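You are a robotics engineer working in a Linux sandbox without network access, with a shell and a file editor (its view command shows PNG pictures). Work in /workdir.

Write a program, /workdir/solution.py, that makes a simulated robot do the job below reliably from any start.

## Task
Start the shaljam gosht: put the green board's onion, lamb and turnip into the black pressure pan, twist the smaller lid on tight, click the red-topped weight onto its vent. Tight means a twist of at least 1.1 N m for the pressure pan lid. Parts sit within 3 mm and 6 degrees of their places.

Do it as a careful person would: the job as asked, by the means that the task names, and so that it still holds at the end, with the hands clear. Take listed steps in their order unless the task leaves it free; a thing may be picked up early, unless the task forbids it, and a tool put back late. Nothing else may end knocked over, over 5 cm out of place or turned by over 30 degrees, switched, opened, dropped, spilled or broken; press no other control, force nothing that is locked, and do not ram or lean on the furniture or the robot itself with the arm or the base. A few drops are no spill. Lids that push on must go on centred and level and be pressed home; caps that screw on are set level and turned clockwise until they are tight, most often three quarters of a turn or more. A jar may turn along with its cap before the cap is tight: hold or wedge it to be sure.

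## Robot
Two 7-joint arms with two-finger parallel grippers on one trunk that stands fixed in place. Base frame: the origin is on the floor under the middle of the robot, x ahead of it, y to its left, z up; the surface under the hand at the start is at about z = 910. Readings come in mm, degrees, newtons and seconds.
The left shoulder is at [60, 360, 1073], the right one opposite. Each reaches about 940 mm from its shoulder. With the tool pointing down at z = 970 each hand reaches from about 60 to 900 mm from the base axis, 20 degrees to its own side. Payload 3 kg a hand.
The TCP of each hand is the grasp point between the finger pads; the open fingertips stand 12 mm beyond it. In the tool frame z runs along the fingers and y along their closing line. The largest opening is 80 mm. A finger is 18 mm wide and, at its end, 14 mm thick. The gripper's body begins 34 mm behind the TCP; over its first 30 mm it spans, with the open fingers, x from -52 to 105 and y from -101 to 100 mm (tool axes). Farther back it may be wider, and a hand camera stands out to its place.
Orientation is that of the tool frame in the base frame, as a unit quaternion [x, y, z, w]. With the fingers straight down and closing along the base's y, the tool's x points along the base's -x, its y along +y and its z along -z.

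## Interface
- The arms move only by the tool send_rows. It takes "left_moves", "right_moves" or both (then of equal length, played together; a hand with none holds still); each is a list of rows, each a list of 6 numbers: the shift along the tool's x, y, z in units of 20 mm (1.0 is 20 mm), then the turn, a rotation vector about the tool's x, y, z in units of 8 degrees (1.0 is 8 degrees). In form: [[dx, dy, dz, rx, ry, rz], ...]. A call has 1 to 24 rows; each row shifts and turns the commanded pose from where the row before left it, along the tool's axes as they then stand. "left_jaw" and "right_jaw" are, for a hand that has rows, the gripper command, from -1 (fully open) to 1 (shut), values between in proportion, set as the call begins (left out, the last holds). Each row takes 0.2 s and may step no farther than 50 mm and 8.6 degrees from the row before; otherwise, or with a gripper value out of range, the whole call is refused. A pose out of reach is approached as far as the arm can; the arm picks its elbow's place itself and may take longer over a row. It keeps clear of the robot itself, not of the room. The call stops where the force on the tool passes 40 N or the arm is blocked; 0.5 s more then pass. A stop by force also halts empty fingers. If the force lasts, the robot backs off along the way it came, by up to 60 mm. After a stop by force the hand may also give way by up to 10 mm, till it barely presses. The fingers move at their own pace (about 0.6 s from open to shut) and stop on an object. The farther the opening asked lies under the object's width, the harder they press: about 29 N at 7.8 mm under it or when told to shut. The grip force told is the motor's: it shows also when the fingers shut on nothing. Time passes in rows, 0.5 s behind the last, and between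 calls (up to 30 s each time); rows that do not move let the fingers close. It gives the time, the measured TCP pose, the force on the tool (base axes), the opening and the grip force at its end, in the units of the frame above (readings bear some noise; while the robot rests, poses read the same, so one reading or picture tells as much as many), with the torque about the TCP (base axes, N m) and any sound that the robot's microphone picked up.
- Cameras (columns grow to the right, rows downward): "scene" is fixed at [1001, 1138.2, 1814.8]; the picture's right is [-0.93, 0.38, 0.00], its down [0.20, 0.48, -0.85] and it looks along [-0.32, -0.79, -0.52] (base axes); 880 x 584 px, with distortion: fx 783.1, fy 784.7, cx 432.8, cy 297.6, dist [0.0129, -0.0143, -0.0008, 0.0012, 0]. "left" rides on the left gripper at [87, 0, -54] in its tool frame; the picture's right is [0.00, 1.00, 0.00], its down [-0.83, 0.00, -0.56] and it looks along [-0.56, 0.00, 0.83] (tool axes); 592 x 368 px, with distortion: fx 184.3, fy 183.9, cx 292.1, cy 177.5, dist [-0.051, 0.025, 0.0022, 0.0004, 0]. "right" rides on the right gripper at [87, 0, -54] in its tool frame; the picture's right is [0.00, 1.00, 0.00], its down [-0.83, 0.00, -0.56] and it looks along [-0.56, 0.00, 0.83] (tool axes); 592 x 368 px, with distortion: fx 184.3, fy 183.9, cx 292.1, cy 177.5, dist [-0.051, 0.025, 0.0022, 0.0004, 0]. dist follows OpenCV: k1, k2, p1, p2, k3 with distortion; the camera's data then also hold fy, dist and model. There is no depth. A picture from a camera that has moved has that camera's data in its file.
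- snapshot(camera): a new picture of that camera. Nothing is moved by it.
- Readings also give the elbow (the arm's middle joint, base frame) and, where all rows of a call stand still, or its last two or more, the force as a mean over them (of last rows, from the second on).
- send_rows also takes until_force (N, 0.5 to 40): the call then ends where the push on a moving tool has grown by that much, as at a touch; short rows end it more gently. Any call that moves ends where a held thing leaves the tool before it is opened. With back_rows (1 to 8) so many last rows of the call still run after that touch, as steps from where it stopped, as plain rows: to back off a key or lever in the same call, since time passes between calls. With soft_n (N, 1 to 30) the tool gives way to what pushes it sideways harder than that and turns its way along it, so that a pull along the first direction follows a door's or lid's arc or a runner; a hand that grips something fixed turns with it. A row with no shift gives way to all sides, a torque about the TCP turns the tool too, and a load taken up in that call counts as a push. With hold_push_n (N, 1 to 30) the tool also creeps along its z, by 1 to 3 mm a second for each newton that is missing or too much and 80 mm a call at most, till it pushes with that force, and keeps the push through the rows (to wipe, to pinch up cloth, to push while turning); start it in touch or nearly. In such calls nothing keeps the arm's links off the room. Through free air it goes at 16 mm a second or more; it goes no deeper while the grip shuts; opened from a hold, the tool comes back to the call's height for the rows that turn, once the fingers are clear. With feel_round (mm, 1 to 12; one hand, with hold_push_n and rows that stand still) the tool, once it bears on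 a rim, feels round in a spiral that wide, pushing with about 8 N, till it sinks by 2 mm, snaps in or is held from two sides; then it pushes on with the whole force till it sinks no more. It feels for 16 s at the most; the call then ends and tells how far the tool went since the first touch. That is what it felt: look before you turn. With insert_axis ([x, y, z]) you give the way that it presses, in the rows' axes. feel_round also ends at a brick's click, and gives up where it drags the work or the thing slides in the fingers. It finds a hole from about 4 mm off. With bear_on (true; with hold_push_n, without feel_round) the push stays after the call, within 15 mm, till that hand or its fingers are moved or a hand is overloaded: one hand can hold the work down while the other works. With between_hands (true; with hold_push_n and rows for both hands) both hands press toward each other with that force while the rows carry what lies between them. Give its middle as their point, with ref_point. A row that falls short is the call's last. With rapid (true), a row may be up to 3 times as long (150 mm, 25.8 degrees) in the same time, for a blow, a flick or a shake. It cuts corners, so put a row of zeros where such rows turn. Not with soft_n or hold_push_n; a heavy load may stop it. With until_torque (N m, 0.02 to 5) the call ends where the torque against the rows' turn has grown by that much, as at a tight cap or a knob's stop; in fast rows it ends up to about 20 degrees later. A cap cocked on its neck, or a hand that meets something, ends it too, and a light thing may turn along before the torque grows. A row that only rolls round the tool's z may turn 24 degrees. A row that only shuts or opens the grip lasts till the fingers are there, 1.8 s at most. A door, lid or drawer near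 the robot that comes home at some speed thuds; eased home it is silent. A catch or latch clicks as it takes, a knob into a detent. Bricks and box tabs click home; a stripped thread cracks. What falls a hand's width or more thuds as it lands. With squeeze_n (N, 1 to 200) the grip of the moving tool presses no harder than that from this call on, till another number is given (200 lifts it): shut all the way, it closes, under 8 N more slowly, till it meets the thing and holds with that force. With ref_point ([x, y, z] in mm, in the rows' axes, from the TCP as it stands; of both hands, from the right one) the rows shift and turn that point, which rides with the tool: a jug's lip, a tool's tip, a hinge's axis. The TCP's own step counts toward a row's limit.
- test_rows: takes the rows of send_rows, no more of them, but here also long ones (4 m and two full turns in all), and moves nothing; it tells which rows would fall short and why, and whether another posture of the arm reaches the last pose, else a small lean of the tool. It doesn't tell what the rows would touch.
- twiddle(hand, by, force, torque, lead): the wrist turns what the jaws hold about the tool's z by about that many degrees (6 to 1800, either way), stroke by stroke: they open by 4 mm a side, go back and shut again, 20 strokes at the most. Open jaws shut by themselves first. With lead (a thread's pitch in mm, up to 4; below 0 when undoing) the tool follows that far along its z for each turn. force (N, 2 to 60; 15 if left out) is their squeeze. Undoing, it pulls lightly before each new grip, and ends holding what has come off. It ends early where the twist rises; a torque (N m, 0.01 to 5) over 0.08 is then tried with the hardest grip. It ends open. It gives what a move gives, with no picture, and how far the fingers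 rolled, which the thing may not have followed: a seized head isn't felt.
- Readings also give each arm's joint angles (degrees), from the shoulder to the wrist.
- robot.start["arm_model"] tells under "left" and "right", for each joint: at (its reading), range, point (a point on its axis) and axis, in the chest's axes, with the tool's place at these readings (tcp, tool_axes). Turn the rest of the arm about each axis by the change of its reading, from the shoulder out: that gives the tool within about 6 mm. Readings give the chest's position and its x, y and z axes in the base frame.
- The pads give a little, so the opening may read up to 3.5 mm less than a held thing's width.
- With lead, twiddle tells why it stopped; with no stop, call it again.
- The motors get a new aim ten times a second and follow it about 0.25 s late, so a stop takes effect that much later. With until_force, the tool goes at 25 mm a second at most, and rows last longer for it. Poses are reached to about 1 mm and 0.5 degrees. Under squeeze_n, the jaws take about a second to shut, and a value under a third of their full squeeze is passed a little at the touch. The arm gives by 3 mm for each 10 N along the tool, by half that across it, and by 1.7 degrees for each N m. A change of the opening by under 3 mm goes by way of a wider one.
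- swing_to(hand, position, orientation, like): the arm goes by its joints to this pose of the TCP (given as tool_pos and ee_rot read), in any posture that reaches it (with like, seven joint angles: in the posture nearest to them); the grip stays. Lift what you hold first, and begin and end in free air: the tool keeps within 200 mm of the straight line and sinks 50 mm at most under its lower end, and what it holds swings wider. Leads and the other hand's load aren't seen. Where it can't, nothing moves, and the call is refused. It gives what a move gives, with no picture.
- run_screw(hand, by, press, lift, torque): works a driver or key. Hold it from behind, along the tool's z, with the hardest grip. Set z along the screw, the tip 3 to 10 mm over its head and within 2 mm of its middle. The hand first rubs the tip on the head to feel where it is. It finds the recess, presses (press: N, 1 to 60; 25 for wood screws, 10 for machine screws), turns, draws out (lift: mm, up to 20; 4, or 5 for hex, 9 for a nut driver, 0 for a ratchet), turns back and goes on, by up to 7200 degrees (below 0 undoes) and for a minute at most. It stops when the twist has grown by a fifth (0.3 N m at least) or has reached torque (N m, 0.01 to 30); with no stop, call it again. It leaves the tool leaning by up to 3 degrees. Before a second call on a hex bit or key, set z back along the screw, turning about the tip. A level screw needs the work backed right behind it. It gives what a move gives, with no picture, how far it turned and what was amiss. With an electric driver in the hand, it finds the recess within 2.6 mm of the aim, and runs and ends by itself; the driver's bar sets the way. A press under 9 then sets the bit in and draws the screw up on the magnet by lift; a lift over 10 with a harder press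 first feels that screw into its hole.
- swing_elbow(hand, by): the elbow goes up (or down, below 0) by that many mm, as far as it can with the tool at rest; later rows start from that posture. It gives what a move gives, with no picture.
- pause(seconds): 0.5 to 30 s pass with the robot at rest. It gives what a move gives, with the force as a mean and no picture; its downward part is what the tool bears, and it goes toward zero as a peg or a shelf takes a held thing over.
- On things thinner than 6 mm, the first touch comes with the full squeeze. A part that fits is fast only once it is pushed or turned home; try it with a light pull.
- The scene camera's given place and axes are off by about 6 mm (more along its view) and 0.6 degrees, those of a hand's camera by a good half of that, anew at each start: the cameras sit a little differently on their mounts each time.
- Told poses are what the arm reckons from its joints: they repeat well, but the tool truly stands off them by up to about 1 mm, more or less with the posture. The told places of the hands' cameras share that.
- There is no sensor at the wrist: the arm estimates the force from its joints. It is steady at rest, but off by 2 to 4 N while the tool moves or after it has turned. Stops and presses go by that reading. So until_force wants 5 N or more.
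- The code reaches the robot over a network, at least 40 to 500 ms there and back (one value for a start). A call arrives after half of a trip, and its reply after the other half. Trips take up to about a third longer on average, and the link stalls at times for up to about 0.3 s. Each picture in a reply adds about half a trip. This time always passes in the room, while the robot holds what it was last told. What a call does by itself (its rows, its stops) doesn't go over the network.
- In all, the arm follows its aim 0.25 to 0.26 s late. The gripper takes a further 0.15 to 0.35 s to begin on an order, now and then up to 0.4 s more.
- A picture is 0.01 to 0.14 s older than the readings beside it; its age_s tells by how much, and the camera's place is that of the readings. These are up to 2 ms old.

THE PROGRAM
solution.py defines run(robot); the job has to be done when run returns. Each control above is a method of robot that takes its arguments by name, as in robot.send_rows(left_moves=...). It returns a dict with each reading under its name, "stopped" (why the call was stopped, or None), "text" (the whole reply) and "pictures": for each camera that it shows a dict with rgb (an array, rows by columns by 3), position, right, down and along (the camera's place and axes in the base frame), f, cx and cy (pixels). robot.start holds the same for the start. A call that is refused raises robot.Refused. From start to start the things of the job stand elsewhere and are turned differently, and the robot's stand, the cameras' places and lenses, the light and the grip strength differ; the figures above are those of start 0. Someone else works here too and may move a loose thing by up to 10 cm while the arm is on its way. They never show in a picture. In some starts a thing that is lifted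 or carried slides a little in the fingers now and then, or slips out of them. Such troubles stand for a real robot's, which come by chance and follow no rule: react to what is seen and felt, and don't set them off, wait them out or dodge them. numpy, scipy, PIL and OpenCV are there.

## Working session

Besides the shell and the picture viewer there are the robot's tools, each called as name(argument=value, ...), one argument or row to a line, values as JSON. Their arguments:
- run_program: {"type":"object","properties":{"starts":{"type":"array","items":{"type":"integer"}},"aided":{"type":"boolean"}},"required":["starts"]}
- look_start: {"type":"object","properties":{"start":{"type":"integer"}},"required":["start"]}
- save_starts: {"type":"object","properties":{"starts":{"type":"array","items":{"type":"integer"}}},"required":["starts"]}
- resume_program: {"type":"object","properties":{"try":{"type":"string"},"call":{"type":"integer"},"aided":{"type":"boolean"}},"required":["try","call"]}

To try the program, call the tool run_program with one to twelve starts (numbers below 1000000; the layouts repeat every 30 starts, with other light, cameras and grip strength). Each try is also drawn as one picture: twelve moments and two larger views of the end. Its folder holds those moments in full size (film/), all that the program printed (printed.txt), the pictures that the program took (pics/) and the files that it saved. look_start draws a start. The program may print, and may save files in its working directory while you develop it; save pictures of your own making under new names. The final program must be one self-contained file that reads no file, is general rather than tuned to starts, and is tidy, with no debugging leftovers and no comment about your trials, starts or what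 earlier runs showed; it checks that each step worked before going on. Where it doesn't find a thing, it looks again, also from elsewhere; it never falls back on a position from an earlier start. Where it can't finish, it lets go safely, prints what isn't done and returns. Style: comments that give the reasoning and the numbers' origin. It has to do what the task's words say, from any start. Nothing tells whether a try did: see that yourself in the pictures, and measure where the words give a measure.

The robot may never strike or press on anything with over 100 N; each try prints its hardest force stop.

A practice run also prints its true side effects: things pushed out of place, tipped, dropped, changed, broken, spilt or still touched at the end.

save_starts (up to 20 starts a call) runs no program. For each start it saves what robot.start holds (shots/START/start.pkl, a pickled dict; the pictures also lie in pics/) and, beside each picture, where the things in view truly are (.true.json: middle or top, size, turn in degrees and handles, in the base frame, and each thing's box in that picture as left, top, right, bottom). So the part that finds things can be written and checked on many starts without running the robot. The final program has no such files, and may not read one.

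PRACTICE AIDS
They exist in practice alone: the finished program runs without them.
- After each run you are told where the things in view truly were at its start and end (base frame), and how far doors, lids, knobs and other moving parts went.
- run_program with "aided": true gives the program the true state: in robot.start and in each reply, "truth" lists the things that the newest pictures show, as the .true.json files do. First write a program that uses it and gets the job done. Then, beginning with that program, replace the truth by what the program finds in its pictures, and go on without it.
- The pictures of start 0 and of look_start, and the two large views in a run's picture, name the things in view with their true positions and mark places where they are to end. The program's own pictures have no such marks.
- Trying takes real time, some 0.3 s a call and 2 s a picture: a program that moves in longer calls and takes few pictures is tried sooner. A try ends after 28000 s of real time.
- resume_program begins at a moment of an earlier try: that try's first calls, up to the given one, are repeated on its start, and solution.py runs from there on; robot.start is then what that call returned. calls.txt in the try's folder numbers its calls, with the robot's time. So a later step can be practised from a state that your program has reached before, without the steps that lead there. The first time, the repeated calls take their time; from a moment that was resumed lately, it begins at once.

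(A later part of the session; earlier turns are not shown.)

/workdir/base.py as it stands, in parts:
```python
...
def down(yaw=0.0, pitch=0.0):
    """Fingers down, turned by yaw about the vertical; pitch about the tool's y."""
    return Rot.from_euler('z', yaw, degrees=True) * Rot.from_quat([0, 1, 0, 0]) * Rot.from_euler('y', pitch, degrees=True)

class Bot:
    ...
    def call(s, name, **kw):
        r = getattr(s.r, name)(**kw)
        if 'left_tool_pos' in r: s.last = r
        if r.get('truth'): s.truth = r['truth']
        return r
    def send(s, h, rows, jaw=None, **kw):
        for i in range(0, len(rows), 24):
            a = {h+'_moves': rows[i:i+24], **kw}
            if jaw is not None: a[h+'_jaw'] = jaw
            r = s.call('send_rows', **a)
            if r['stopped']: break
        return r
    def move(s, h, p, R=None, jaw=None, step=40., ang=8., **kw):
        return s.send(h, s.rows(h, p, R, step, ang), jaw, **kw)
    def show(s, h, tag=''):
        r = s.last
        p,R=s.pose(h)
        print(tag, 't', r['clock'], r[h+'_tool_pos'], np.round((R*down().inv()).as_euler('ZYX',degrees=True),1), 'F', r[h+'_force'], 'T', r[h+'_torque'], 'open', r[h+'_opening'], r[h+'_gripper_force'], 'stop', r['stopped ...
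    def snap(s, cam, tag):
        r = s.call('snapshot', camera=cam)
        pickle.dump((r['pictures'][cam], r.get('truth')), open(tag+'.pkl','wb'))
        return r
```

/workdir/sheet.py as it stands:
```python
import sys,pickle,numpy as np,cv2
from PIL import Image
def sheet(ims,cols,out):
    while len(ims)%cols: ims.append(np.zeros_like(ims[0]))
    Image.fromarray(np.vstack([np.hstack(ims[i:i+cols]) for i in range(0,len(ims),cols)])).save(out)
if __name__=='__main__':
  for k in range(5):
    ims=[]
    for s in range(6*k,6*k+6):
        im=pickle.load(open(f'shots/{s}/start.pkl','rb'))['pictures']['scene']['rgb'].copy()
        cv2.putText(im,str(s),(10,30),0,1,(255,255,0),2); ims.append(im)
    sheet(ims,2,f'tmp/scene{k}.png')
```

run_program(
  starts=[0],
  aided=true,
)

```text
start 0: the program ran to its end; ended at 24 s after 20 calls; force stops 0; side effects: none; picture: runs/003_start0/film.png
truly, at the start (base frame, mm): black pressure pan middle [517.0, -99.0, 958.0], turned 87.0 degrees; onion wedge middle [426.0, 332.0, 932.0], turned -58.0 degrees; onion wedge middle [552.0, 308.0, 932.0], turned 8.0 degrees; onion wedge middle [610.0, 141.0, 928.0], turned -140.0 degrees; lamb morsel middle [486.0, 350.0, 932.0], turned 16.0 degrees; lamb morsel middle [408.0, 62.0, 923.0], turned -130.0 degrees; lamb morsel middle [375.0, 252.0, 924.0], turned 49.0 degrees; lamb morsel middle [495.0, 121.0, 932.0], turned -85.0 degrees; turnip cube middle [370.0, 351.0, 922.0], turned -178.0 degrees; turnip cube middle [557.0, 253.0, 931.0], turned -97.0 degrees; turnip cube middle [557.0, 187.0, 930.0], turned -82.0 degrees; turnip cube middle [382.0, -24.0, 922.0], turned -167.0 degrees; pressure pan lid middle [485.0, -409.0, 937.0], turned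 129.0 degrees; vent weight middle [378.0, -125.0, 926.0], turned -162.0 degrees; front left knob middle [660.0, -400.0, 930.0], turned to 0.0 degrees (shut 0.0, open 240.0); green prep board middle [495.0, 220.0, 914.0], turned -90.0 degrees
truly, at the end (base frame, mm): black pressure pan middle [517.0, -99.0, 958.0], turned 87.0 degrees; onion wedge middle [426.0, 332.0, 932.0], turned -58.0 degrees; onion wedge middle [552.0, 308.0, 932.0], turned 8.0 degrees; onion wedge middle [610.0, 141.0, 928.0], turned -140.0 degrees; lamb morsel middle [486.0, 350.0, 932.0], turned 16.0 degrees; lamb morsel middle [408.0, 62.0, 923.0], turned -130.0 degrees; lamb morsel middle [375.0, 252.0, 924.0], turned 49.0 degrees; lamb morsel middle [495.0, 121.0, 932.0], turned -85.0 degrees; turnip cube middle [370.0, 351.0, 922.0], turned -178.0 degrees; turnip cube middle [557.0, 253.0, 931.0], turned -97.0 degrees; turnip cube middle [557.0, 187.0, 930.0], turned -82.0 degrees; turnip cube middle [382.0, -24.0, 922.0], turned -167.0 degrees; pressure pan lid middle [485.0, -409.0, 937.0], turned 129.0 degrees; vent weight middle [378.0, -125.0, 926.0], turned -162.0 degrees; green prep board middle [495.0, 220.0, 914.0], turned -90.0 degrees; onion end middle [684.0, 305.0, 929.0], turned 29.0 degrees
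truly, parts that move: front left knob turns from 0 (shut) to 240 (open) degrees: 0 at the start, 0 to 0 on the way, 0 at the end; back left knob turns from 0 (shut) to 240 (open) degrees: 0 at the start, 0 to 0 on the way, 0 at the end; whistle weight slides from 0 (shut) to 6 (open) mm: -0 at the start, -0 to -0 on the way, -0 at the end; top pan unit pan drawer slides from 0 (shut) to 475 (open) mm: 0 at the start, 0 to 0 on the way, 0 at the end
<class 'list'> [{'name': 'black pressure pan', 'centre': [517.0, -99.0, 958.0], 'size': [244.0, 186.0, 95.0], 'yaw': 87.0, 'tilt': 0, 'foot_top_z': [910.0, 1005.0], 'handles': [[512.0, -207.0, 975.0], [522.0, 9.0, 975.0]]}, {'name': 'onion wedge', 'centre': [426.0, 332.0, 932.0], 'size': [29.0, 28.0, 27.0], 'yaw':
clock: 1.8
left_tool_pos: [534.9, 274.3, 1278.4]
left_ee_rot: [0.0, 1.0, 0.0, 0.0]
left_force: [-0.6, 0.1, -1.0]
left_torque: [0.06, -0.09, -0.04]
left_opening: 80.0
left_gripper_force: 0.0
left_joint angles: [5.1, -12.6, 4.4, 102.1, 1.0, 90.6, 9.4]
left_elbow: [70.0, 353.1, 1399.2]
right_tool_pos: [484.3, -408.9, 1020.0]
right_ee_rot: [0.0, 1.0, 0.0, 0.001]
right_force: [-0.3, 0.6, 0.3]
right_torque: [-0.23, 0.0, -0.01]
right_opening: 80.0
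right_gripper_force: 0.1
right_joint angles: [-1.2, -17.2, -5.3, 145.3, -1.9, 51.7, -5.1]
right_elbow: [45.1, -367.0, 1399.0]
right joints allow a turn about the tool's z of: [130.0, -250.0]
chest position: [-0.1, 0.1, 1073.0]
chest axes: [[1.0, -0.0001, 0.0001], [0.0001, 1.0, -0.0002], [-0.0001, 0.0002, 1.0]] dict_keys(['stopped', 'text', 'clock', 'left_tool_pos', 'left_ee_rot', 'left_force', 'left_torque', 'left_opening', 'left_gripper_force', 'left_joint angles', 'left_elbow', 'right_tool_pos', 'right_ee_rot', 'right_force', 'right_torque', 'right_opening', 'right_gripper_force', 'right_joint angles', 'right_elbow', "right joints allow a turn about the tool's z of", 'chest position', 'chest axes', 'truth', 'pictures']) dict_keys([])
taken dict_keys(['stopped', 'text', 'taken', 'truth', 'pictures'])
 t 21.4 [514.5, 220.1, 1100.2] [-0.  34.2 -0.1] F [-0.6, -0.5, -1.6] T [0.02, -0.02, -0.03] open 80.0 0.0 stop None {"left joints allow a turn about the tool's z of": [220.0, -100.0]}
 t 23.9 [515.4, 220.6, 1099.7] [  0.1 -34.4   0.2] F [-2.7, 0.3, -0.3] T [0.06, -0.21, -0.14] open 80.0 0.1 stop None {"left joints allow a turn about the tool's z of": [270.0, -140.0]}
```

```bash
cd /workdir; ls -R runs/003_start0 | head -60; cat runs/003_start0/calls.txt | cut -c1-200; python - <<'E'
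import pickle,cv2,glob
from sheet import sheet
ims=[]
for k in 'abcdefgh':
    f=glob.glob(f'runs/003_start0/**/{k}.pkl',recursive=True)[0]
    ims.append(cv2.resize(pickle.load(open(f,'rb'))[0]['rgb'],None,fx=1.5,fy=1.5,interpolation=cv2.INTER_CUBIC))
sheet(ims,2,'tmp/a.png')
E
```

```text
runs/003_start0:
a.pkl
b.pkl
c.pkl
calls.txt
d.pkl
e.pkl
f.pkl
film
film.png
g.pkl
h.pkl
i.pkl
pics
printed.txt
solution.py

runs/003_start0/film:
00_0s.png
01_0s.png
02_6s.png
03_6s.png
04_14s.png
05_14s.png
06_20s.png
07_20s.png
08_24s.png
09_24s.png
10_24s.png
11_24s.png

runs/003_start0/pics:
000_left.json
000_left.png
000_right.json
000_right.png
000_scene.json
000_scene.png
002_right.json
002_right.png
004_right.json
004_right.png
007_right.json
007_right.png
010_right.json
010_right.png
013_right.json
013_right.png
016_right.json
016_right.png
020_left.json
020_left.png
022_left.json
022_left.png
023_scene.json
023_scene.png
1 1.8 s send_rows
2 1.8 s snapshot
3 3.4 s send_rows
4 3.5 s snapshot
5 6.5 s send_rows
6 6.5 s snapshot
7 8.5 s send_rows
8 11.0 s send_rows
9 11.1 s snapshot
10 14.1 s send_rows
11 14.1 s snapshot
12 17.1 s send_rows
13 18.1 s send_rows
14 18.1 s snapshot
15 19.7 s send_rows
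16 21.4 s send_rows
17 21.5 s snapshot
18 23.9 s send_rows
19 23.9 s snapshot
20 24.0 s snapshot
```

View /workdir/tmp/a.png

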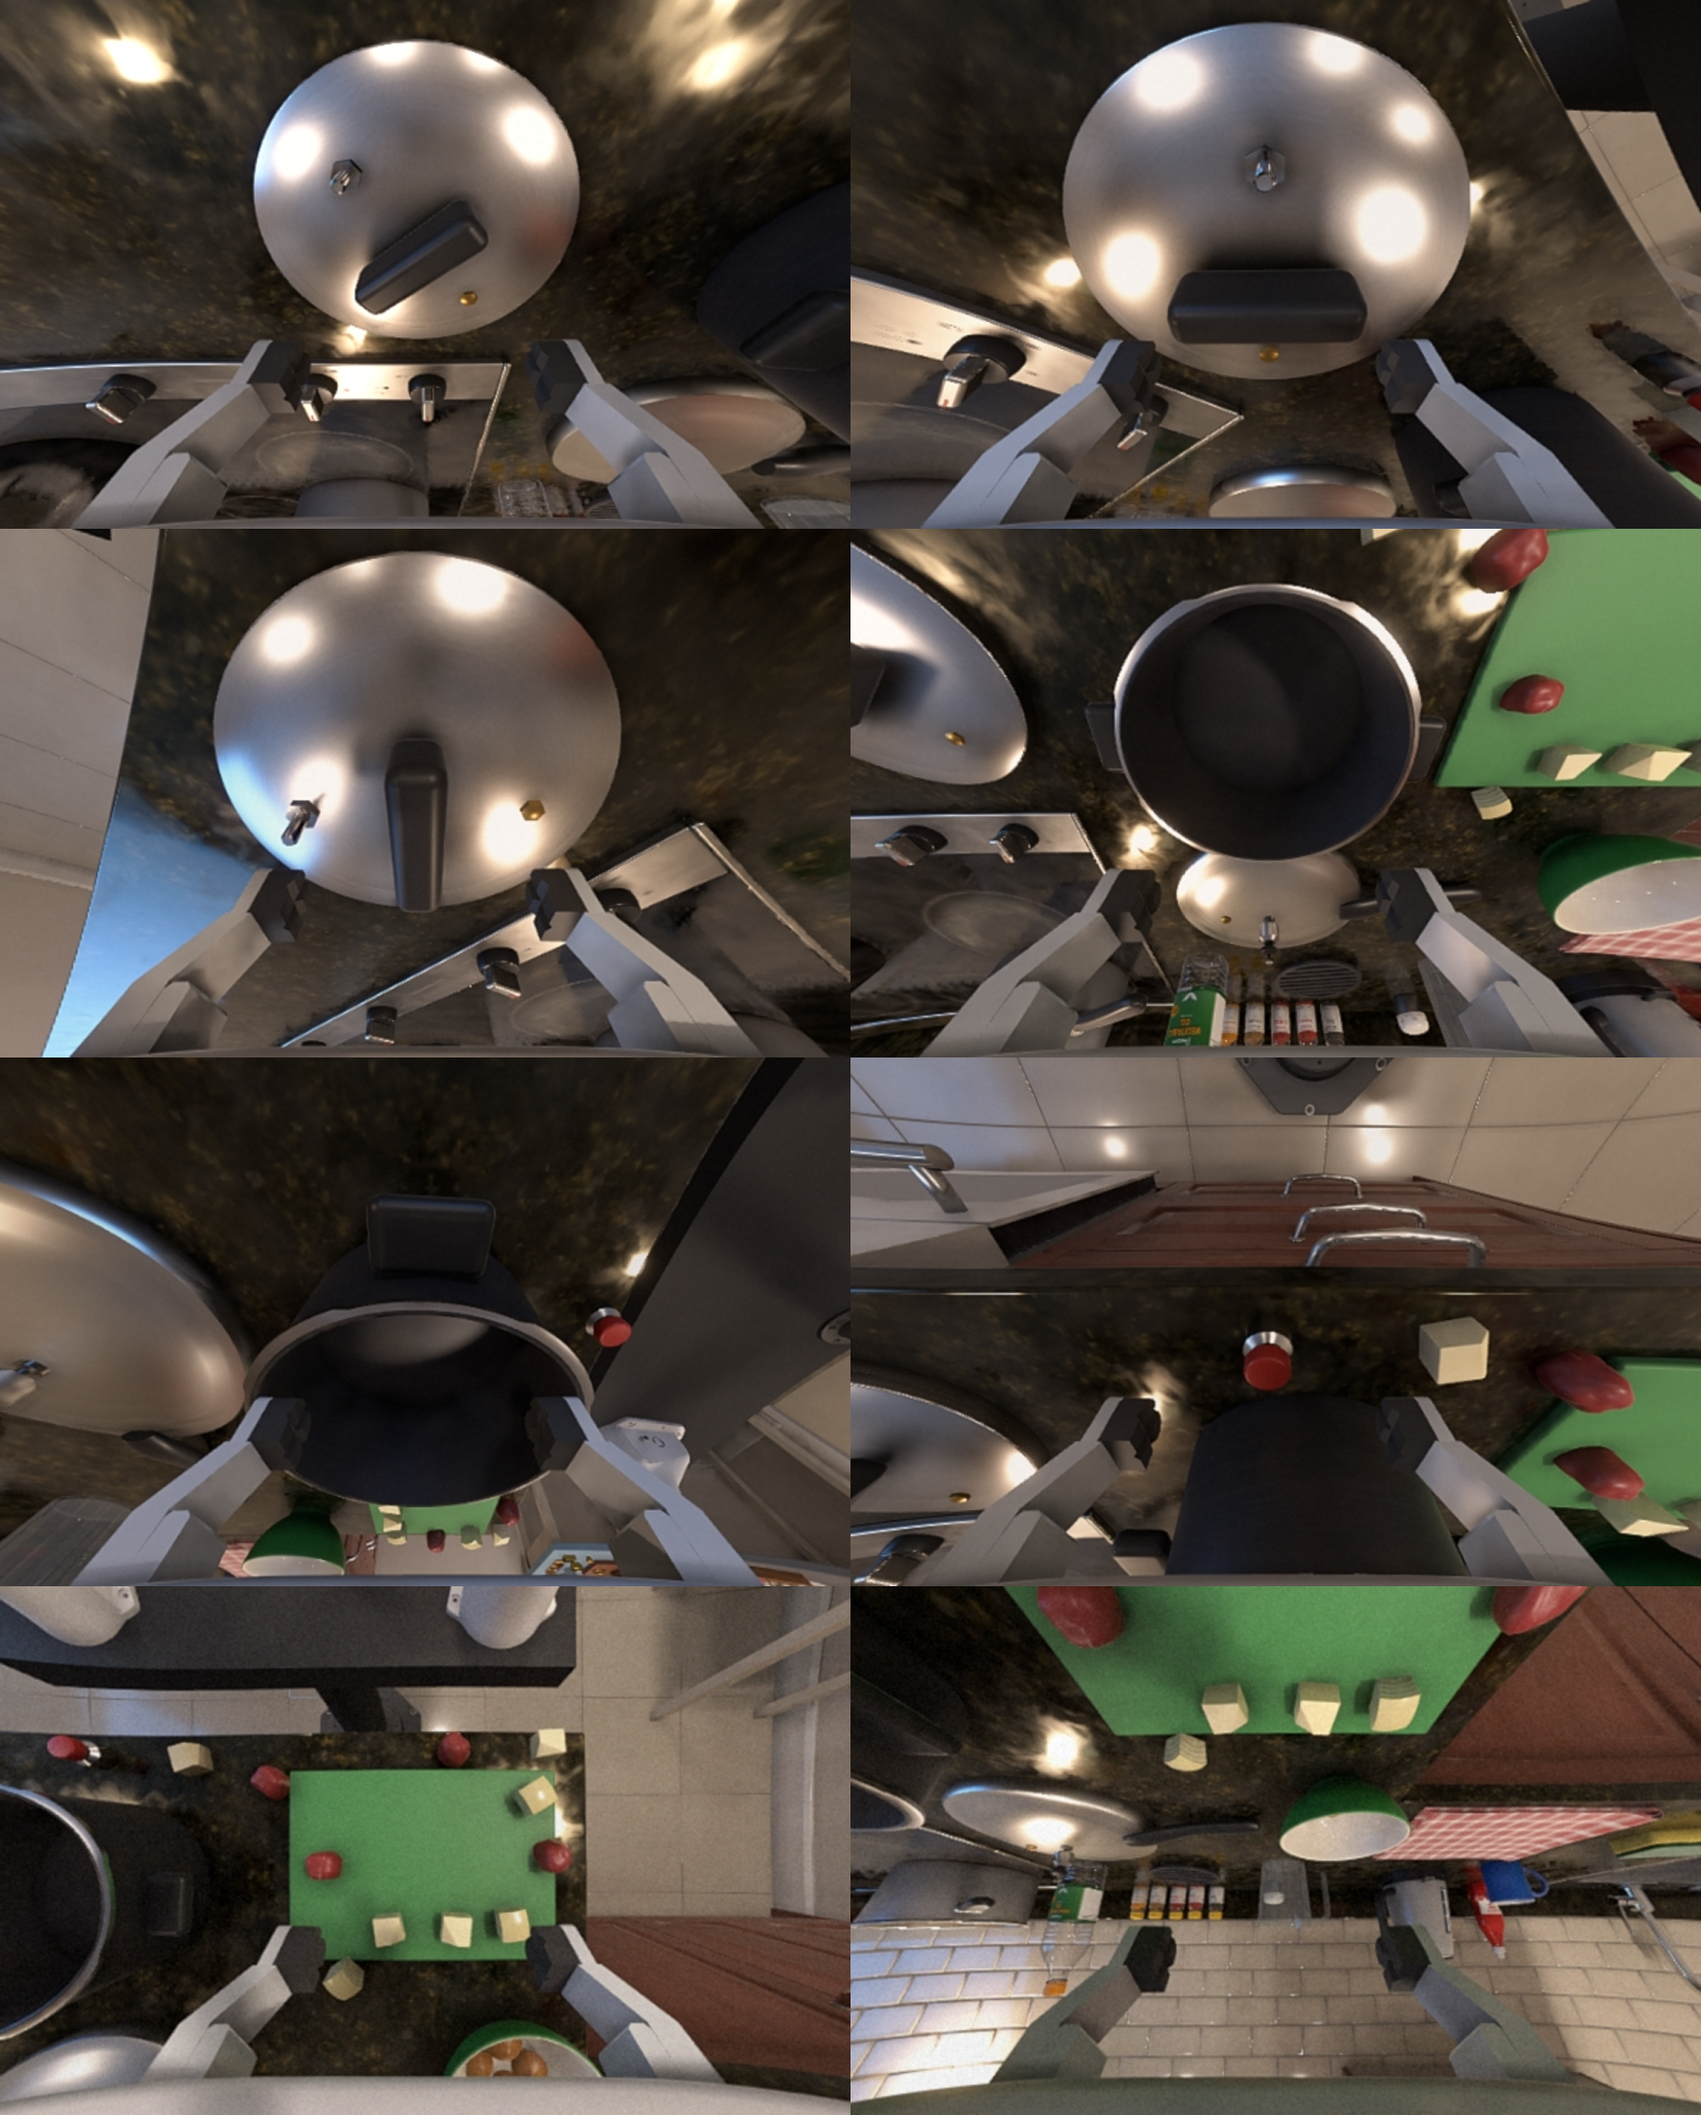

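```bash
cd /workdir; cat > geo.py <<'E'
import numpy as np, cv2, pickle
class Cam:
    def __init__(s,p):
        s.rgb=p['rgb']; s.pos=np.array(p['position'],float)
        s.R=np.array([p['right'],p['down'],p['along']],float)
        s.K=np.array([[p['f'],0,p['cx']],[0,p.get('fy',p['f']),p['cy']],[0,0,1.]]); s.d=np.array(p.get('dist',[0]*5),float)
    def proj(s,P):
        P=np.asarray(P,float); q=(P-s.pos)@s.R.T
        x,y=q[...,0]/q[...,2],q[...,1]/q[...,2]; k1,k2,p1,p2,k3=s.d; r=x*x+y*y
        g=1+k1*r+k2*r*r+k3*r**3
        return np.stack([s.K[0,0]*(x*g+2*p1*x*y+p2*(r+2*x*x))+s.K[0,2], s.K[1,1]*(y*g+p1*(r+2*y*y)+2*p2*x*y)+s.K[1,2]],-1)
    def ortho(s,c,z,half,res):
        a=np.arange(-half,half+1e-6,res)
        X,Y=np.meshgrid(c[0]+a,c[1]+a,indexing='ij')
        uv=s.proj(np.stack([X,Y,np.full_like(X,z)],-1)).astype(np.float32)
        return cv2.remap(s.rgb,uv[...,0],uv[...,1],cv2.INTER_CUBIC)
    def ray(s,uv):
        n=cv2.undistortPointsIter(np.array(uv,float).reshape(-1,1,2),s.K,s.d,None,None,(3,50,1e-9)).reshape(-1,2)
        d=np.c_[n,np.ones(len(n))]@s.R
        return d/np.linalg.norm(d,axis=1)[:,None]
    def at(s,uv,z):
        d=s.ray(uv); return s.pos+d*((z-s.pos[2])/d[:,2])[:,None]
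def tri(cs,uvs):
    A=0;b=0
    for c,uv in zip(cs,uvs):
        d=c.ray(uv)[0]; M=np.eye(3)-np.outer(d,d); A=A+M; b=b+M@c.pos
    return np.linalg.solve(A,b)
E
python - <<'E'
from geo import *
from sheet import sheet
C={k:Cam(pickle.load(open(f'runs/003_start0/{k}.pkl','rb'))[0]) for k in 'abcdefghi'}
def crop(k,x,y,h=30,s=6):
    im=cv2.resize(C[k].rgb[y-h:y+h,x-h:x+h],None,fx=s,fy=s,interpolation=cv2.INTER_CUBIC)
    im=(255*(im/255.)**.7).astype(np.uint8)
    cv2.putText(im,f'{k} {x-h},{y-h} x{s}',(3,14),0,.5,(255,255,0),1); return im
sheet([crop('a',240,123),crop('b',288,118),crop('c',208,203),crop('e',30,220),crop('f',290,210),crop('e',425,188),crop('g',52,115),crop('i',390,267,45,4)],4,'tmp/a.png')
E
```

```text
(no output)
```

View /workdir/tmp/a.png

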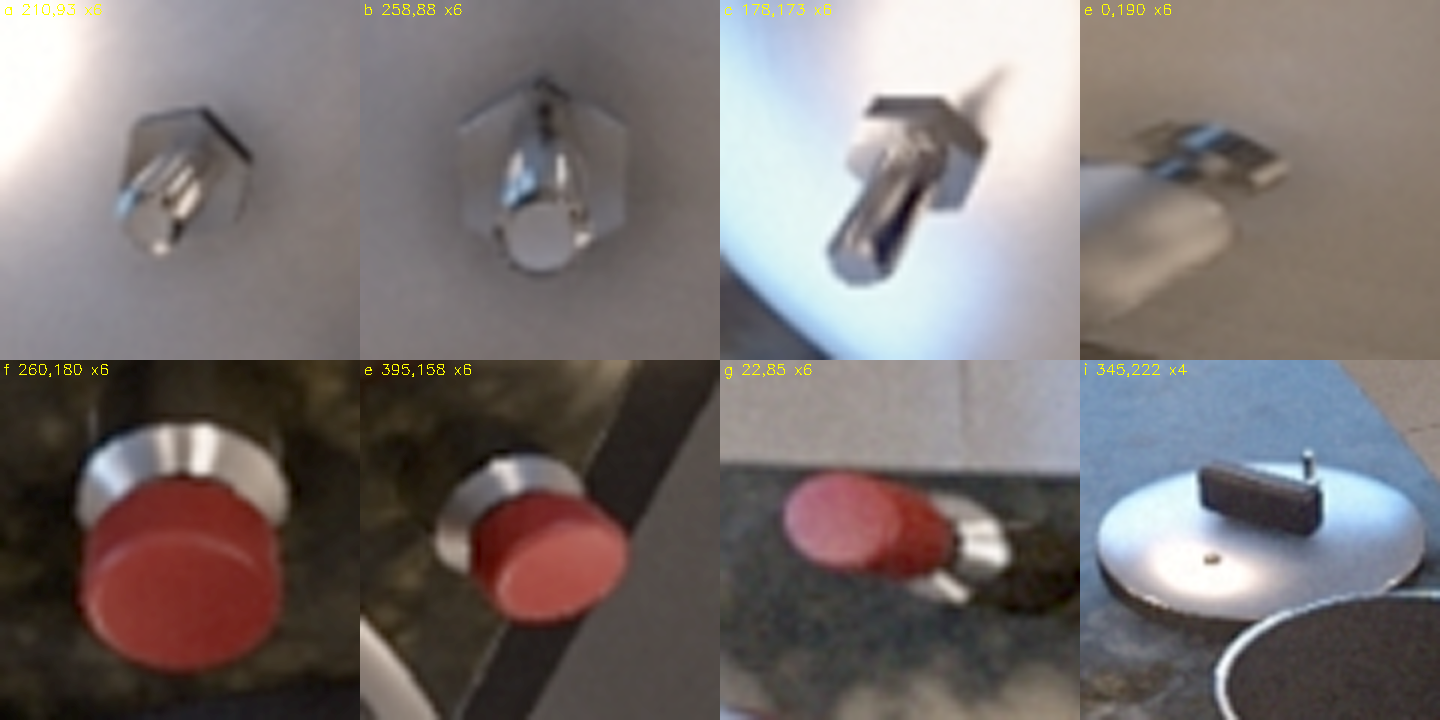

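```bash
cd /workdir; python - <<'E'
from geo import *
from sheet import sheet
np.set_printoptions(precision=1,suppress=True)
C={k:Cam(pickle.load(open(f'runs/003_start0/{k}.pkl','rb'))[0]) for k in 'abcdefghi'}
def px(x0,y0,u,v): return (x0+(u+.5)/6-.5,y0+(v+.5)/6-.5)
cs=[C['a'],C['b'],C['c']]
top=tri(cs,[px(210,93,150,228),px(258,88,542-360,236),px(178,173,860-720,264)])
nut=tri(cs,[px(210,93,183,175),px(258,88,542-360,172),px(178,173,912-720,160)])
s=592*1.5/867/1.5
plug=tri(cs,[(478*s,304*s),((1293-867)*s,361*s),(543*s,(826-539)*s)])
c=np.array([485,-409,910])
for n,p in(('top',top),('nut',nut),('plug',plug)): d=p-c; print(n,d,np.hypot(*d[:2]),np.degrees(np.arctan2(d[1],d[0])))
print('pin dia',np.linalg.norm(np.diff(C['b'].at([px(258,88,506-360,236),px(258,88,578-360,236)],top[2]),axis=0)))
print('cap',C['f'].at([px(260,180,82,600-360),px(260,180,282,600-360)],943))
ims=[C[k].ortho([485,-409],964,60,.3) for k in 'abc']+[C['d'].ortho([517,-99],1005,120,.6),C['e'].ortho([517,-99],1005,120,.6),C['e'].ortho([512,-207],982,60,.3)]+[C[k].ortho([485,-409],925,120,.6) for k in 'ab']
ims=[(255*(im/255.)**.6).astype(np.uint8) for im in ims]
sheet(ims,4,'tmp/a.png')
E
```

```text
top [-44.1 -39.6  44.5] 59.265005808825016 -138.12820825876065
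nut [-44.5 -39.9  27.3] 59.74404559754083 -138.10651980088787
plug [46.3 34.5 24.6] 57.743174303107665 36.67958202241925
pin dia 5.569599759651313
cap [[ 380.3 -139.5  943. ]
 [ 380.3 -115.9  943. ]]
```

View /workdir/tmp/a.png

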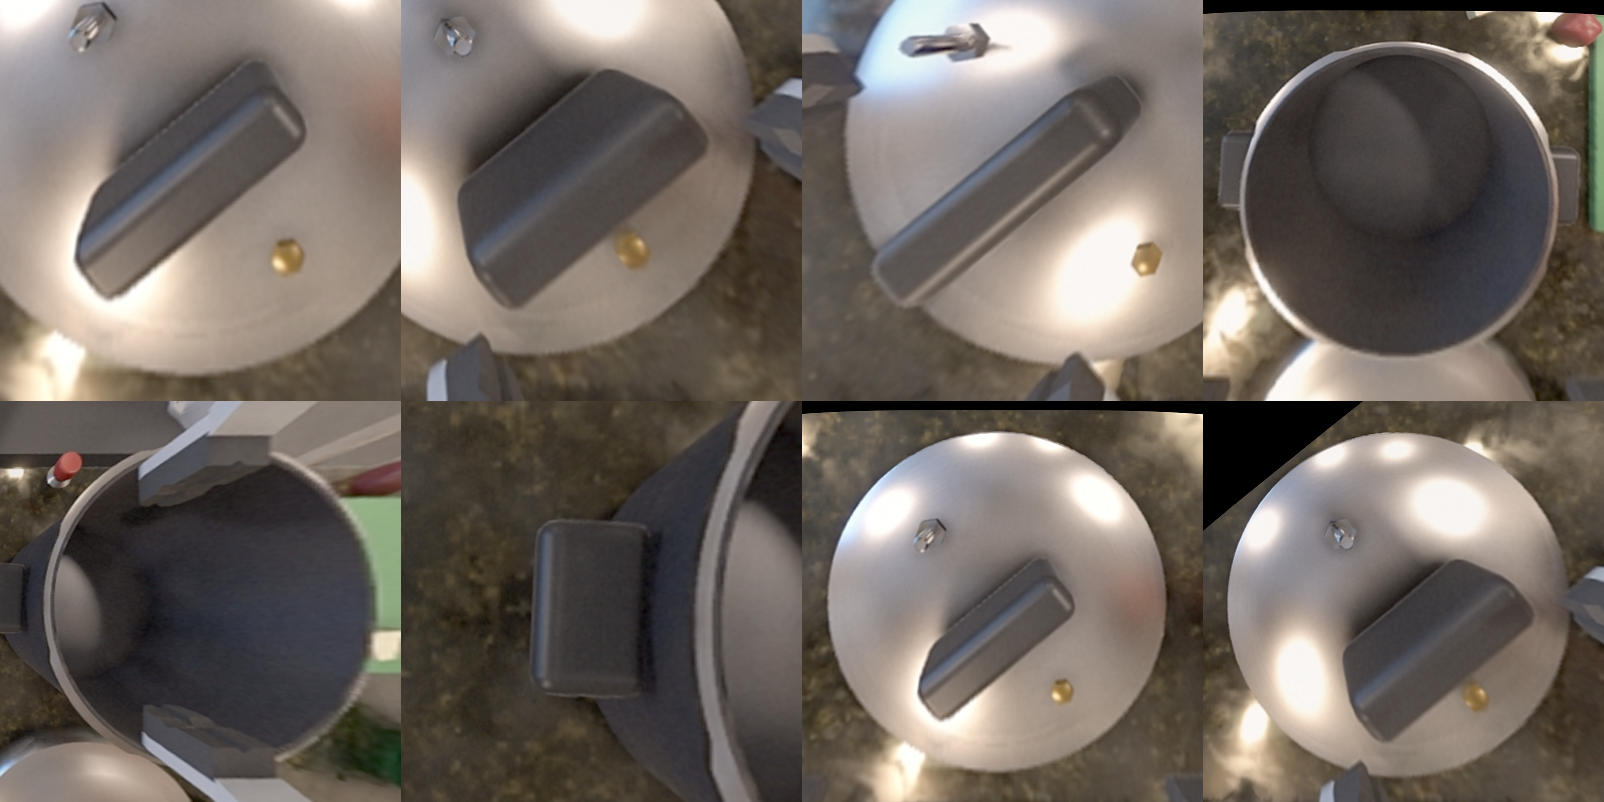

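```bash
cd /workdir; cat base.py > solution.py; cat >> solution.py <<'E'
J=lambda mm:1-mm/40
Z=[[0.]*6]
def run(robot):
    b=Bot(robot)
    T=robot.start['truth']
    G=lambda n:[t for t in b.truth if t['name']==n]
    g=lambda n:np.array(G(n)[0]['centre'])
    def tr():
        b.call('snapshot',camera='right')
        for n in('pressure pan lid','black pressure pan'):
            print('    ',[(t['centre'],t['yaw'],t['tilt'],{k:v for k,v in t.items() if k not in('centre','yaw','tilt','size','handles','name')}) for t in G(n)])
    lid,pan,w,bd=g('pressure pan lid'),g('black pressure pan'),g('vent weight'),g('green prep board')
    b.move('right',[lid[0],lid[1],1050],down(129),J(50)); b.show('right')
    for p,y in (([375,252,925],49),([557,253,934],-7)):
        b.move('left',[p[0],p[1],1060],down(y),J(50)); b.move('left',p); b.show('left')
        b.send('left',Z,1); b.show('left','grip')
        b.move('left',[p[0],p[1],1060]); b.move('left',[pan[0]+(p[0]-460)/3,pan[1],1060],down(0)); b.move('left',[pan[0]+(p[0]-460)/3,pan[1],980]);b.show('left')
        r=b.send('left',Z*3,J(50)); b.show('left','drop')
        b.move('left',[pan[0],pan[1],1060]);
    b.move('left',[500,250,1150])
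    b.move('right',[lid[0],lid[1],954]); b.show('right')
    b.send('right',Z,1); b.show('right','grip')
    b.move('right',[lid[0],lid[1],1080],step=20); b.show('right')
    b.call('pause',seconds=.5); b.show('right')
    b.move('right',[pan[0],pan[1],1080],down(200),step=20); b.show('right'); 
    b.move('right',[pan[0],pan[1],1055],down(200),step=20); b.show('right'); tr()
    b.move('right',[pan[0],pan[1],1020],down(200),step=2,until_force=8); b.show('right'); tr()
    for i in range(10):
        r=b.send('right',[[0,0,0,0,0,.5]]*5,hold_push_n=8,until_torque=1.3); b.show('right'); tr()
    print(r['text'])
E
```

```text
(no output)
```

run_program(
  starts=[0],
  aided=true,
)

```text
start 0: the program ran to its end; ended at 64 s after 47 calls; force stops 1, the hardest at 40 N; side effects: gosht lid is still touched; picture: runs/004_start0/film.png
truly, at the start (base frame, mm): black pressure pan middle [517.0, -99.0, 958.0], turned 87.0 degrees; onion wedge middle [426.0, 332.0, 932.0], turned -58.0 degrees; onion wedge middle [552.0, 308.0, 932.0], turned 8.0 degrees; onion wedge middle [610.0, 141.0, 928.0], turned -140.0 degrees; lamb morsel middle [486.0, 350.0, 932.0], turned 16.0 degrees; lamb morsel middle [408.0, 62.0, 923.0], turned -130.0 degrees; lamb morsel middle [375.0, 252.0, 924.0], turned 49.0 degrees; lamb morsel middle [495.0, 121.0, 932.0], turned -85.0 degrees; turnip cube middle [370.0, 351.0, 922.0], turned -178.0 degrees; turnip cube middle [557.0, 253.0, 931.0], turned -97.0 degrees; turnip cube middle [557.0, 187.0, 930.0], turned -82.0 degrees; turnip cube middle [382.0, -24.0, 922.0], turned -167.0 degrees; pressure pan lid middle [485.0, -409.0, 937.0], turned 129.0 degrees; vent weight middle [378.0, -125.0, 926.0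], turned -162.0 degrees; front left knob middle [660.0, -400.0, 930.0], turned to 0.0 degrees (shut 0.0, open 240.0); green prep board middle [495.0, 220.0, 914.0], turned -90.0 degrees
truly, at the end (base frame, mm): black pressure pan middle [516.0, -99.0, 958.0], turned -34.0 degrees; onion wedge middle [426.0, 332.0, 932.0], turned -58.0 degrees; onion wedge middle [552.0, 311.0, 932.0], turned 8.0 degrees; onion wedge middle [610.0, 141.0, 928.0], turned -140.0 degrees; lamb morsel middle [487.0, 350.0, 932.0], turned 16.0 degrees; lamb morsel middle [408.0, 62.0, 923.0], turned -130.0 degrees; lamb morsel middle [529.0, -73.0, 929.0], turned -120.0 degrees; lamb morsel middle [495.0, 121.0, 932.0], turned -85.0 degrees; turnip cube middle [370.0, 351.0, 922.0], turned -178.0 degrees; turnip cube middle [496.0, -127.0, 927.0], turned 149.0 degrees; turnip cube middle [557.0, 187.0, 930.0], turned -82.0 degrees; turnip cube middle [382.0, -24.0, 922.0], turned -167.0 degrees; pressure pan lid middle [516.0, -99.0, 1021.0], turned 1.0 degrees; vent weight middle [378.0, -125.0, 926.0], turned -162.0 degrees; green prep board middle [495.0, 220.0, 914.0], turned -90.0 degrees; whistle weight middle [795.0, -100.0, 973.0], slid to -0.0 (shut 0.0, open 6.0)
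truly, parts that move: front left knob turns from 0 (shut) to 240 (open) degrees: 0 at the start, 0 to 0 on the way, 0 at the end; back left knob turns from 0 (shut) to 240 (open) degrees: 0 at the start, 0 to 0 on the way, 0 at the end; whistle weight slides from 0 (shut) to 6 (open) mm: -0 at the start, -0 to -0 on the way, -0 at the end
the tool's z of": [160.0, -150.0], 'stops so far': '1, the hardest at 40 N'}
     [([516.0, -99.0, 1021.0], 81.0, 0, {'foot_top_z': [994.0, 1048.0]})]
     [([516.0, -99.0, 958.0], 45.0, 0, {'foot_top_z': [910.0, 1005.0]})]
 t 58.5 [517.2, -98.8, 1036.2] [60.8  0.4 -0.2] F [2.9, 0.0, 4.0] T [0.17, 0.0, 0.13] open 22.2 29.2 stop None {"right joints allow a turn about the tool's z of": [140.0, -170.0], 'stops so far': '1, the hardest at 40 N'}
     [([517.0, -98.0, 1021.0], 62.0, 0, {'foot_top_z': [994.0, 1048.0]})]
     [([517.0, -98.0, 958.0], 26.0, 0, {'foot_top_z': [910.0, 1005.0]})]
 t 60.1 [517.2, -99.2, 1035.9] [40.9  0.4  0. ] F [2.8, 0.3, 2.5] T [0.22, 0.2, 0.06] open 21.8 29.2 stop None {"right joints allow a turn about the tool's z of": [120.0, -190.0], 'stops so far': '1, the hardest at 40 N'}
     [([517.0, -99.0, 1021.0], 41.0, 0, {'foot_top_z': [994.0, 1048.0]})]
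     [([517.0, -99.0, 958.0], 5.0, 0, {'foot_top_z': [910.0, 1005.0]})]
 t 62.0 [517.0, -98.8, 1035.6] [20.6  0.1 -0.1] F [4.4, 1.4, 2.5] T [0.52, 0.01, 0.09] open 21.8 29.0 stop None {"right joints allow a turn about the tool's z of": [100.0, -210.0], 'stops so far': '1, the hardest at 40 N'}
     [([517.0, -98.0, 1021.0], 21.0, 0, {'foot_top_z': [994.0, 1048.0]})]
     [([517.0, -98.0, 958.0], -15.0, 0, {'foot_top_z': [910.0, 1005.0]})]
 t 63.6 [517.0, -99.1, 1035.2] [ 0.5  0.1 -0.2] F [6.1, 1.7, 2.6] T [0.02, 0.37, -0.04] open 21.8 29.0 stop None {"right joints allow a turn about the tool's z of": [80.0, -230.0], 'stops so far': '1, the hardest at 40 N'}
     [([516.0, -99.0, 1021.0], 1.0, 0, {'foot_top_z': [994.0, 1048.0]})]
     [([516.0, -99.0, 958.0], -34.0, 0, {'foot_top_z': [910.0, 1005.0]})]
clock: 63.6
left_tool_pos: [498.7, 250.0, 1150.4]
left_ee_rot: [0.002, 1.0, 0.0, 0.001]
left_force: [-1.6, -1.8, 0.9]
left_torque: [0.08, -0.05, -0.1]
left_opening: 49.9
left_gripper_force: 0.1
left_joint angles: [-3.5, -20.1, 15.5, 127.4, 5.5, 72.0, 9.0]
left_elbow: [26.9, 336.2, 1397.2]
right_tool_pos: [517.0, -99.1, 1035.2]
right_ee_rot: [-0.004, 1.0, -0.002, -0.001]
right_force: [6.1, 1.7, 2.6]
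right_torque: [0.02, 0.37, -0.04]
right_opening: 21.8
right_gripper_force: 29.0
right_joint angles: [36.8, -1.3, -7.0, 125.6, -0.3, 55.8, 29.4]
right_elbow: [126.1, -323.1, 1391.0]
right joints allow a turn about the tool's z of: [80.0, -230.0]
chest position: [0.0, -0.1, 1073.0]
chest axes: [[1.0, -0.0001, 0.0], [0.0001, 1.0, -0.0001], [0.0, 0.0001, 1.0]]
stops so far: 1, the hardest at 40 N
```

```bash
cd /workdir; sed -i "s/if not k.startswith(('left_','right_','chest'))/if not k.startswith(('left','right','chest','stops'))/" base.py; sed 's/"[a-z]* joints allow[^]]*\]//' runs/004_start0/printed.txt | head -42
```

```text
 t 4.0 [484.6, -408.3, 1049.7] [ 1.291e+02 -0.000e+00 -1.000e-01] F [-2.6, 2.2, -1.1] T [-0.4, 0.02, 0.25] open 49.9 0.1 stop None {}
 t 7.5 [374.1, 250.6, 931.4] [49.   0.5  0.1] F [-3.9, -0.3, 1.9] T [0.14, -0.11, -0.16] open 49.1 0.1 stop stopped in row 4 (left hand): the force on the tool passed its limit at 40 N (the readings are from after the stop); the commanded pose is now the measured one {, 'stops so far': '1, the hardest at 40 N', 'stopped in row 4 (left hand)': 'the force on the tool passed its limit at 40 N (the readings are from after the stop); the commanded pose is now the measured one'}
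grip t 8.7 [374.5, 250.4, 931.4] [49.   0.   0.3] F [1.3, -2.5, -0.1] T [0.27, 0.19, -0.16] open 23.0 28.8 stop None {, 'stops so far': '1, the hardest at 40 N'}
 t 13.8 [488.4, -99.3, 980.0] [0.2 0.  0. ] F [-0.8, -2.4, -1.4] T [0.31, -0.03, 0.02] open 23.0 28.6 stop None {, 'stops so far': '1, the hardest at 40 N'}
drop t 15.3 [488.6, -99.2, 979.8] [0.3 0.  0. ] F [-1.8, -1.5, 0.7] T [0.26, -0.1, 0.06] open 49.9 0.0 stop None {, 'stops so far': '1, the hardest at 40 N'}
 t 21.0 [557.9, 253.1, 934.9] [-7.2  0.   0. ] F [0.0, -0.8, -0.6] T [0.16, 0.0, -0.05] open 49.9 0.1 stop None {, 'stops so far': '1, the hardest at 40 N'}
grip t 23.4 [557.3, 253.3, 934.9] [-7.2 -0.1  0. ] F [0.1, -1.0, 3.2] T [0.1, -0.09, -0.04] open 26.9 29.4 stop None {, 'stops so far': '1, the hardest at 40 N'}
 t 28.3 [548.0, -99.7, 980.6] [-0.3 -0.1  0. ] F [-0.6, -0.8, -3.0] T [0.03, -0.06, -0.02] open 26.9 29.4 stop None {, 'stops so far': '1, the hardest at 40 N'}
drop t 29.9 [548.5, -99.7, 980.6] [-0.3 -0.1  0. ] F [-0.2, -0.1, -1.3] T [0.0, -0.01, 0.0] open 49.9 0.1 stop None {, 'stops so far': '1, the hardest at 40 N'}
 t 34.8 [485.1, -409.4, 953.9] [ 1.288e+02 -0.000e+00 -1.000e-01] F [-3.2, 1.4, -1.0] T [-0.34, -0.21, 0.32] open 49.9 0.1 stop None {, 'stops so far': '1, the hardest at 40 N'}
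grip t 36.1 [485.1, -409.5, 953.4] [ 1.29e+02  1.00e-01 -2.00e-01] F [-2.7, 1.7, -1.1] T [-0.31, -0.17, 0.34] open 21.8 29.6 stop None {, 'stops so far': '1, the hardest at 40 N'}
 t 38.1 [485.2, -408.7, 1080.6] [ 1.288e+02 -0.000e+00 -1.000e-01] F [-3.6, 1.6, -5.7] T [-0.4, -0.17, 0.15] open 21.8 28.8 stop None {, 'stops so far': '1, the hardest at 40 N'}
 t 39.1 [485.2, -408.7, 1080.4] [ 1.288e+02 -0.000e+00 -1.000e-01] F [-3.7, 1.4, -4.6] T [-0.37, -0.17, 0.1] open 21.8 28.7 stop None {'stops so far': '1, the hardest at 40 N'}
 t 43.0 [517.0, -99.0, 1079.6] [-1.602e+02  0.000e+00 -1.000e-01] F [-3.1, 1.3, -5.3] T [-0.39, -0.16, 0.35] open 21.8 29.2 stop None {, 'stops so far': '1, the hardest at 40 N'}
 t 44.0 [517.2, -98.6, 1055.4] [-159.9    0.3    0.2] F [-3.9, 1.6, -5.4] T [-0.36, -0.19, 0.32] open 21.8 28.6 stop None {, 'stops so far': '1, the hardest at 40 N'}
     [([517.0, -98.0, 1039.0], -160.0, 0, {'foot_top_z': [1011.0, 1066.0]})]
     [([517.0, -99.0, 958.0], 87.0, 0, {'foot_top_z': [910.0, 1005.0]})]
 t 46.9 [517.2, -99.6, 1039.3] [-159.9    0.     0. ] F [1.4, 0.1, -4.6] T [0.48, -0.23, 0.0] open 21.8 29.2 stop stopped in row 12 (right hand): the force on the tool changed by as much as was asked; the commanded pose now lies on the row's line, as far along as the tool got {, 'stops so far': '1, the hardest at 40 N', 'stopped in row 12 (right hand)': "the force on the tool changed by as much as was asked; the commanded pose now lies on the row's line, as far along as the tool got"}
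     [([517.0, -99.0, 1022.0], -160.0, 0, {'foot_top_z': [995.0, 1049.0]})]
     [([517.0, -99.0, 958.0], 87.0, 0, {'foot_top_z': [910.0, 1005.0]})]
 t 48.6 [517.2, -99.5, 1038.9] [-179.5    0.     0. ] F [-2.5, -0.7, 6.8] T [0.35, 0.07, -0.05] open 21.8 28.9 stop None {, 'stops so far': '1, the hardest at 40 N'}
     [([517.0, -99.0, 1022.0], -180.0, 0, {'foot_top_z': [995.0, 1049.0]})]
     [([517.0, -99.0, 958.0], 87.0, 0, {'foot_top_z': [910.0, 1005.0]})]
 t 50.2 [517.3, -99.4, 1038.3] [ 1.603e+02 -0.000e+00 -1.000e-01] F [-0.4, -1.4, 3.9] T [0.47, 0.01, 0.05] open 21.8 29.3 stop None {, 'stops so far': '1, the hardest at 40 N'}
     [([517.0, -99.0, 1021.0], 160.0, 0, {'foot_top_z': [994.0, 1049.0]})]
     [([517.0, -99.0, 958.0], 87.0, 0, {'foot_top_z': [910.0, 1005.0]})]
 t 51.9 [517.4, -99.4, 1037.9] [ 1.402e+02 -1.000e-01 -1.000e-01] F [-0.6, -1.1, 2.5] T [0.28, 0.07, 0.03] open 21.8 29.3 stop None {, 'stops so far': '1, the hardest at 40 N'}
     [([517.0, -99.0, 1021.0], 140.0, 0, {'foot_top_z': [994.0, 1048.0]})]
     [([517.0, -99.0, 958.0], 87.0, 0, {'foot_top_z': [910.0, 1005.0]})]
 t 53.5 [517.3, -99.0, 1037.5] [ 1.209e+02  1.000e-01 -1.000e-01] F [1.3, -0.1, 6.4] T [0.05, 0.02, 0.2] open 21.8 28.7 stop None {, 'stops so far': '1, the hardest at 40 N'}
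     [([517.0, -99.0, 1021.0], 121.0, 0, {'foot_top_z': [994.0, 1048.0]})]
     [([517.0, -99.0, 958.0], 82.0, 0, {'foot_top_z': [910.0, 1005.0]})]
 t 55.2 [517.6, -98.1, 1037.1] [ 1.007e+02  1.000e-01 -2.000e-01] F [2.7, 2.8, 5.6] T [-0.17, -0.07, 0.34] open 22.2 28.9 stop None {, 'stops so far': '1, the hardest at 40 N'}
     [([517.0, -98.0, 1021.0], 102.0, 0, {'foot_top_z': [994.0, 1048.0]})]
     [([517.0, -98.0, 958.0], 65.0, 0, {'foot_top_z': [910.0, 1005.0]})]
 t 56.8 [517.0, -99.2, 1036.6] [80.7  0.2 -0.1] F [1.5, -1.9, 3.2] T [0.18, 0.08, 0.01] open 21.8 29.7 stop None {, 'stops so far': '1, the hardest at 40 N'}
     [([516.0, -99.0, 1021.0], 81.0, 0, {'foot_top_z': [994.0, 1048.0]})]
     [([516.0, -99.0, 958.0], 45.0, 0, {'foot_top_z': [910.0, 1005.0]})]
 t 58.5 [517.2, -98.8, 1036.2] [60.8  0.4 -0.2] F [2.9, 0.0, 4.0] T [0.17, 0.0, 0.13] open 22.2 29.2 stop None {, 'stops so far': '1, the hardest at 40 N'}
     [([517.0, -98.0, 1021.0], 62.0, 0, {'foot_top_z': [994.0, 1048.0]})]
     [([517.0, -98.0, 958.0], 26.0, 0, {'foot_top_z': [910.0, 1005.0]})]
 t 60.1 [517.2, -99.2, 1035.9] [40.9  0.4  0. ] F [2.8, 0.3, 2.5] T [0.22, 0.2, 0.06] open 21.8 29.2 stop None {, 'stops so far': '1, the hardest at 40 N'}
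```

```bash
cd /workdir; sed -n 22,30p runs/004_start0/calls.txt
python - <<'E'
s=open('base.py').read()
s=s.replace("'stop', r['stopped'],","'stop', str(r['stopped'])[:90],").replace("'chest','stops'","'chest','stops','stopped'")
s+='''
np.set_printoptions(precision=2,suppress=True)
J=lambda mm:1-mm/40
Z=[[0.]*6]
def tr(b,names=('pressure pan lid','black pressure pan')):
    b.call('snapshot',camera='right')
    print('      ',[(t['name'][-4:],t['centre'],t['yaw'],t['tilt']) for t in b.truth if t['name'] in names])
'''
open('base.py','w').write(s)
E
cat base.py > solution.py; cat >> solution.py <<'E'
def run(robot):
    b=Bot(robot)
    u=np.array([np.cos(np.radians(87)),np.sin(np.radians(87)),0])
    g=np.array([517,-99,978])+112*u
    R=down(-93,-45); ax=R.apply([0,0,1])
    b.move('left',g-ax*80+[0,0,30],R,-1); b.show('left')
    b.move('left',g-ax*40,R,-1); b.show('left')
    b.move('left',g,R,-1,step=8); b.show('left')
    b.send('left',Z,1); b.show('left'); b.snap('left','a'); b.snap('scene','b')
    b.send('right',[[0,0,0,0,0,1]]*7,hold_push_n=8,until_torque=1.3); b.show('right'); tr(b)
    for i in range(14):
        r=b.send('right',[[0,0,0,0,0,.2]]*3+Z*3); b.show('right'); print('      L',r['left_force'],r['left_torque'],r['left_opening']); tr(b)
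        if r['right_torque'][2]>2.2: break
E
```

```text
22 39.1 s pause
23 43.0 s send_rows
24 44.0 s send_rows
25 44.0 s snapshot
26 46.9 s send_rows
27 47.0 s snapshot
28 48.6 s send_rows
29 48.6 s snapshot
30 50.2 s send_rows
```

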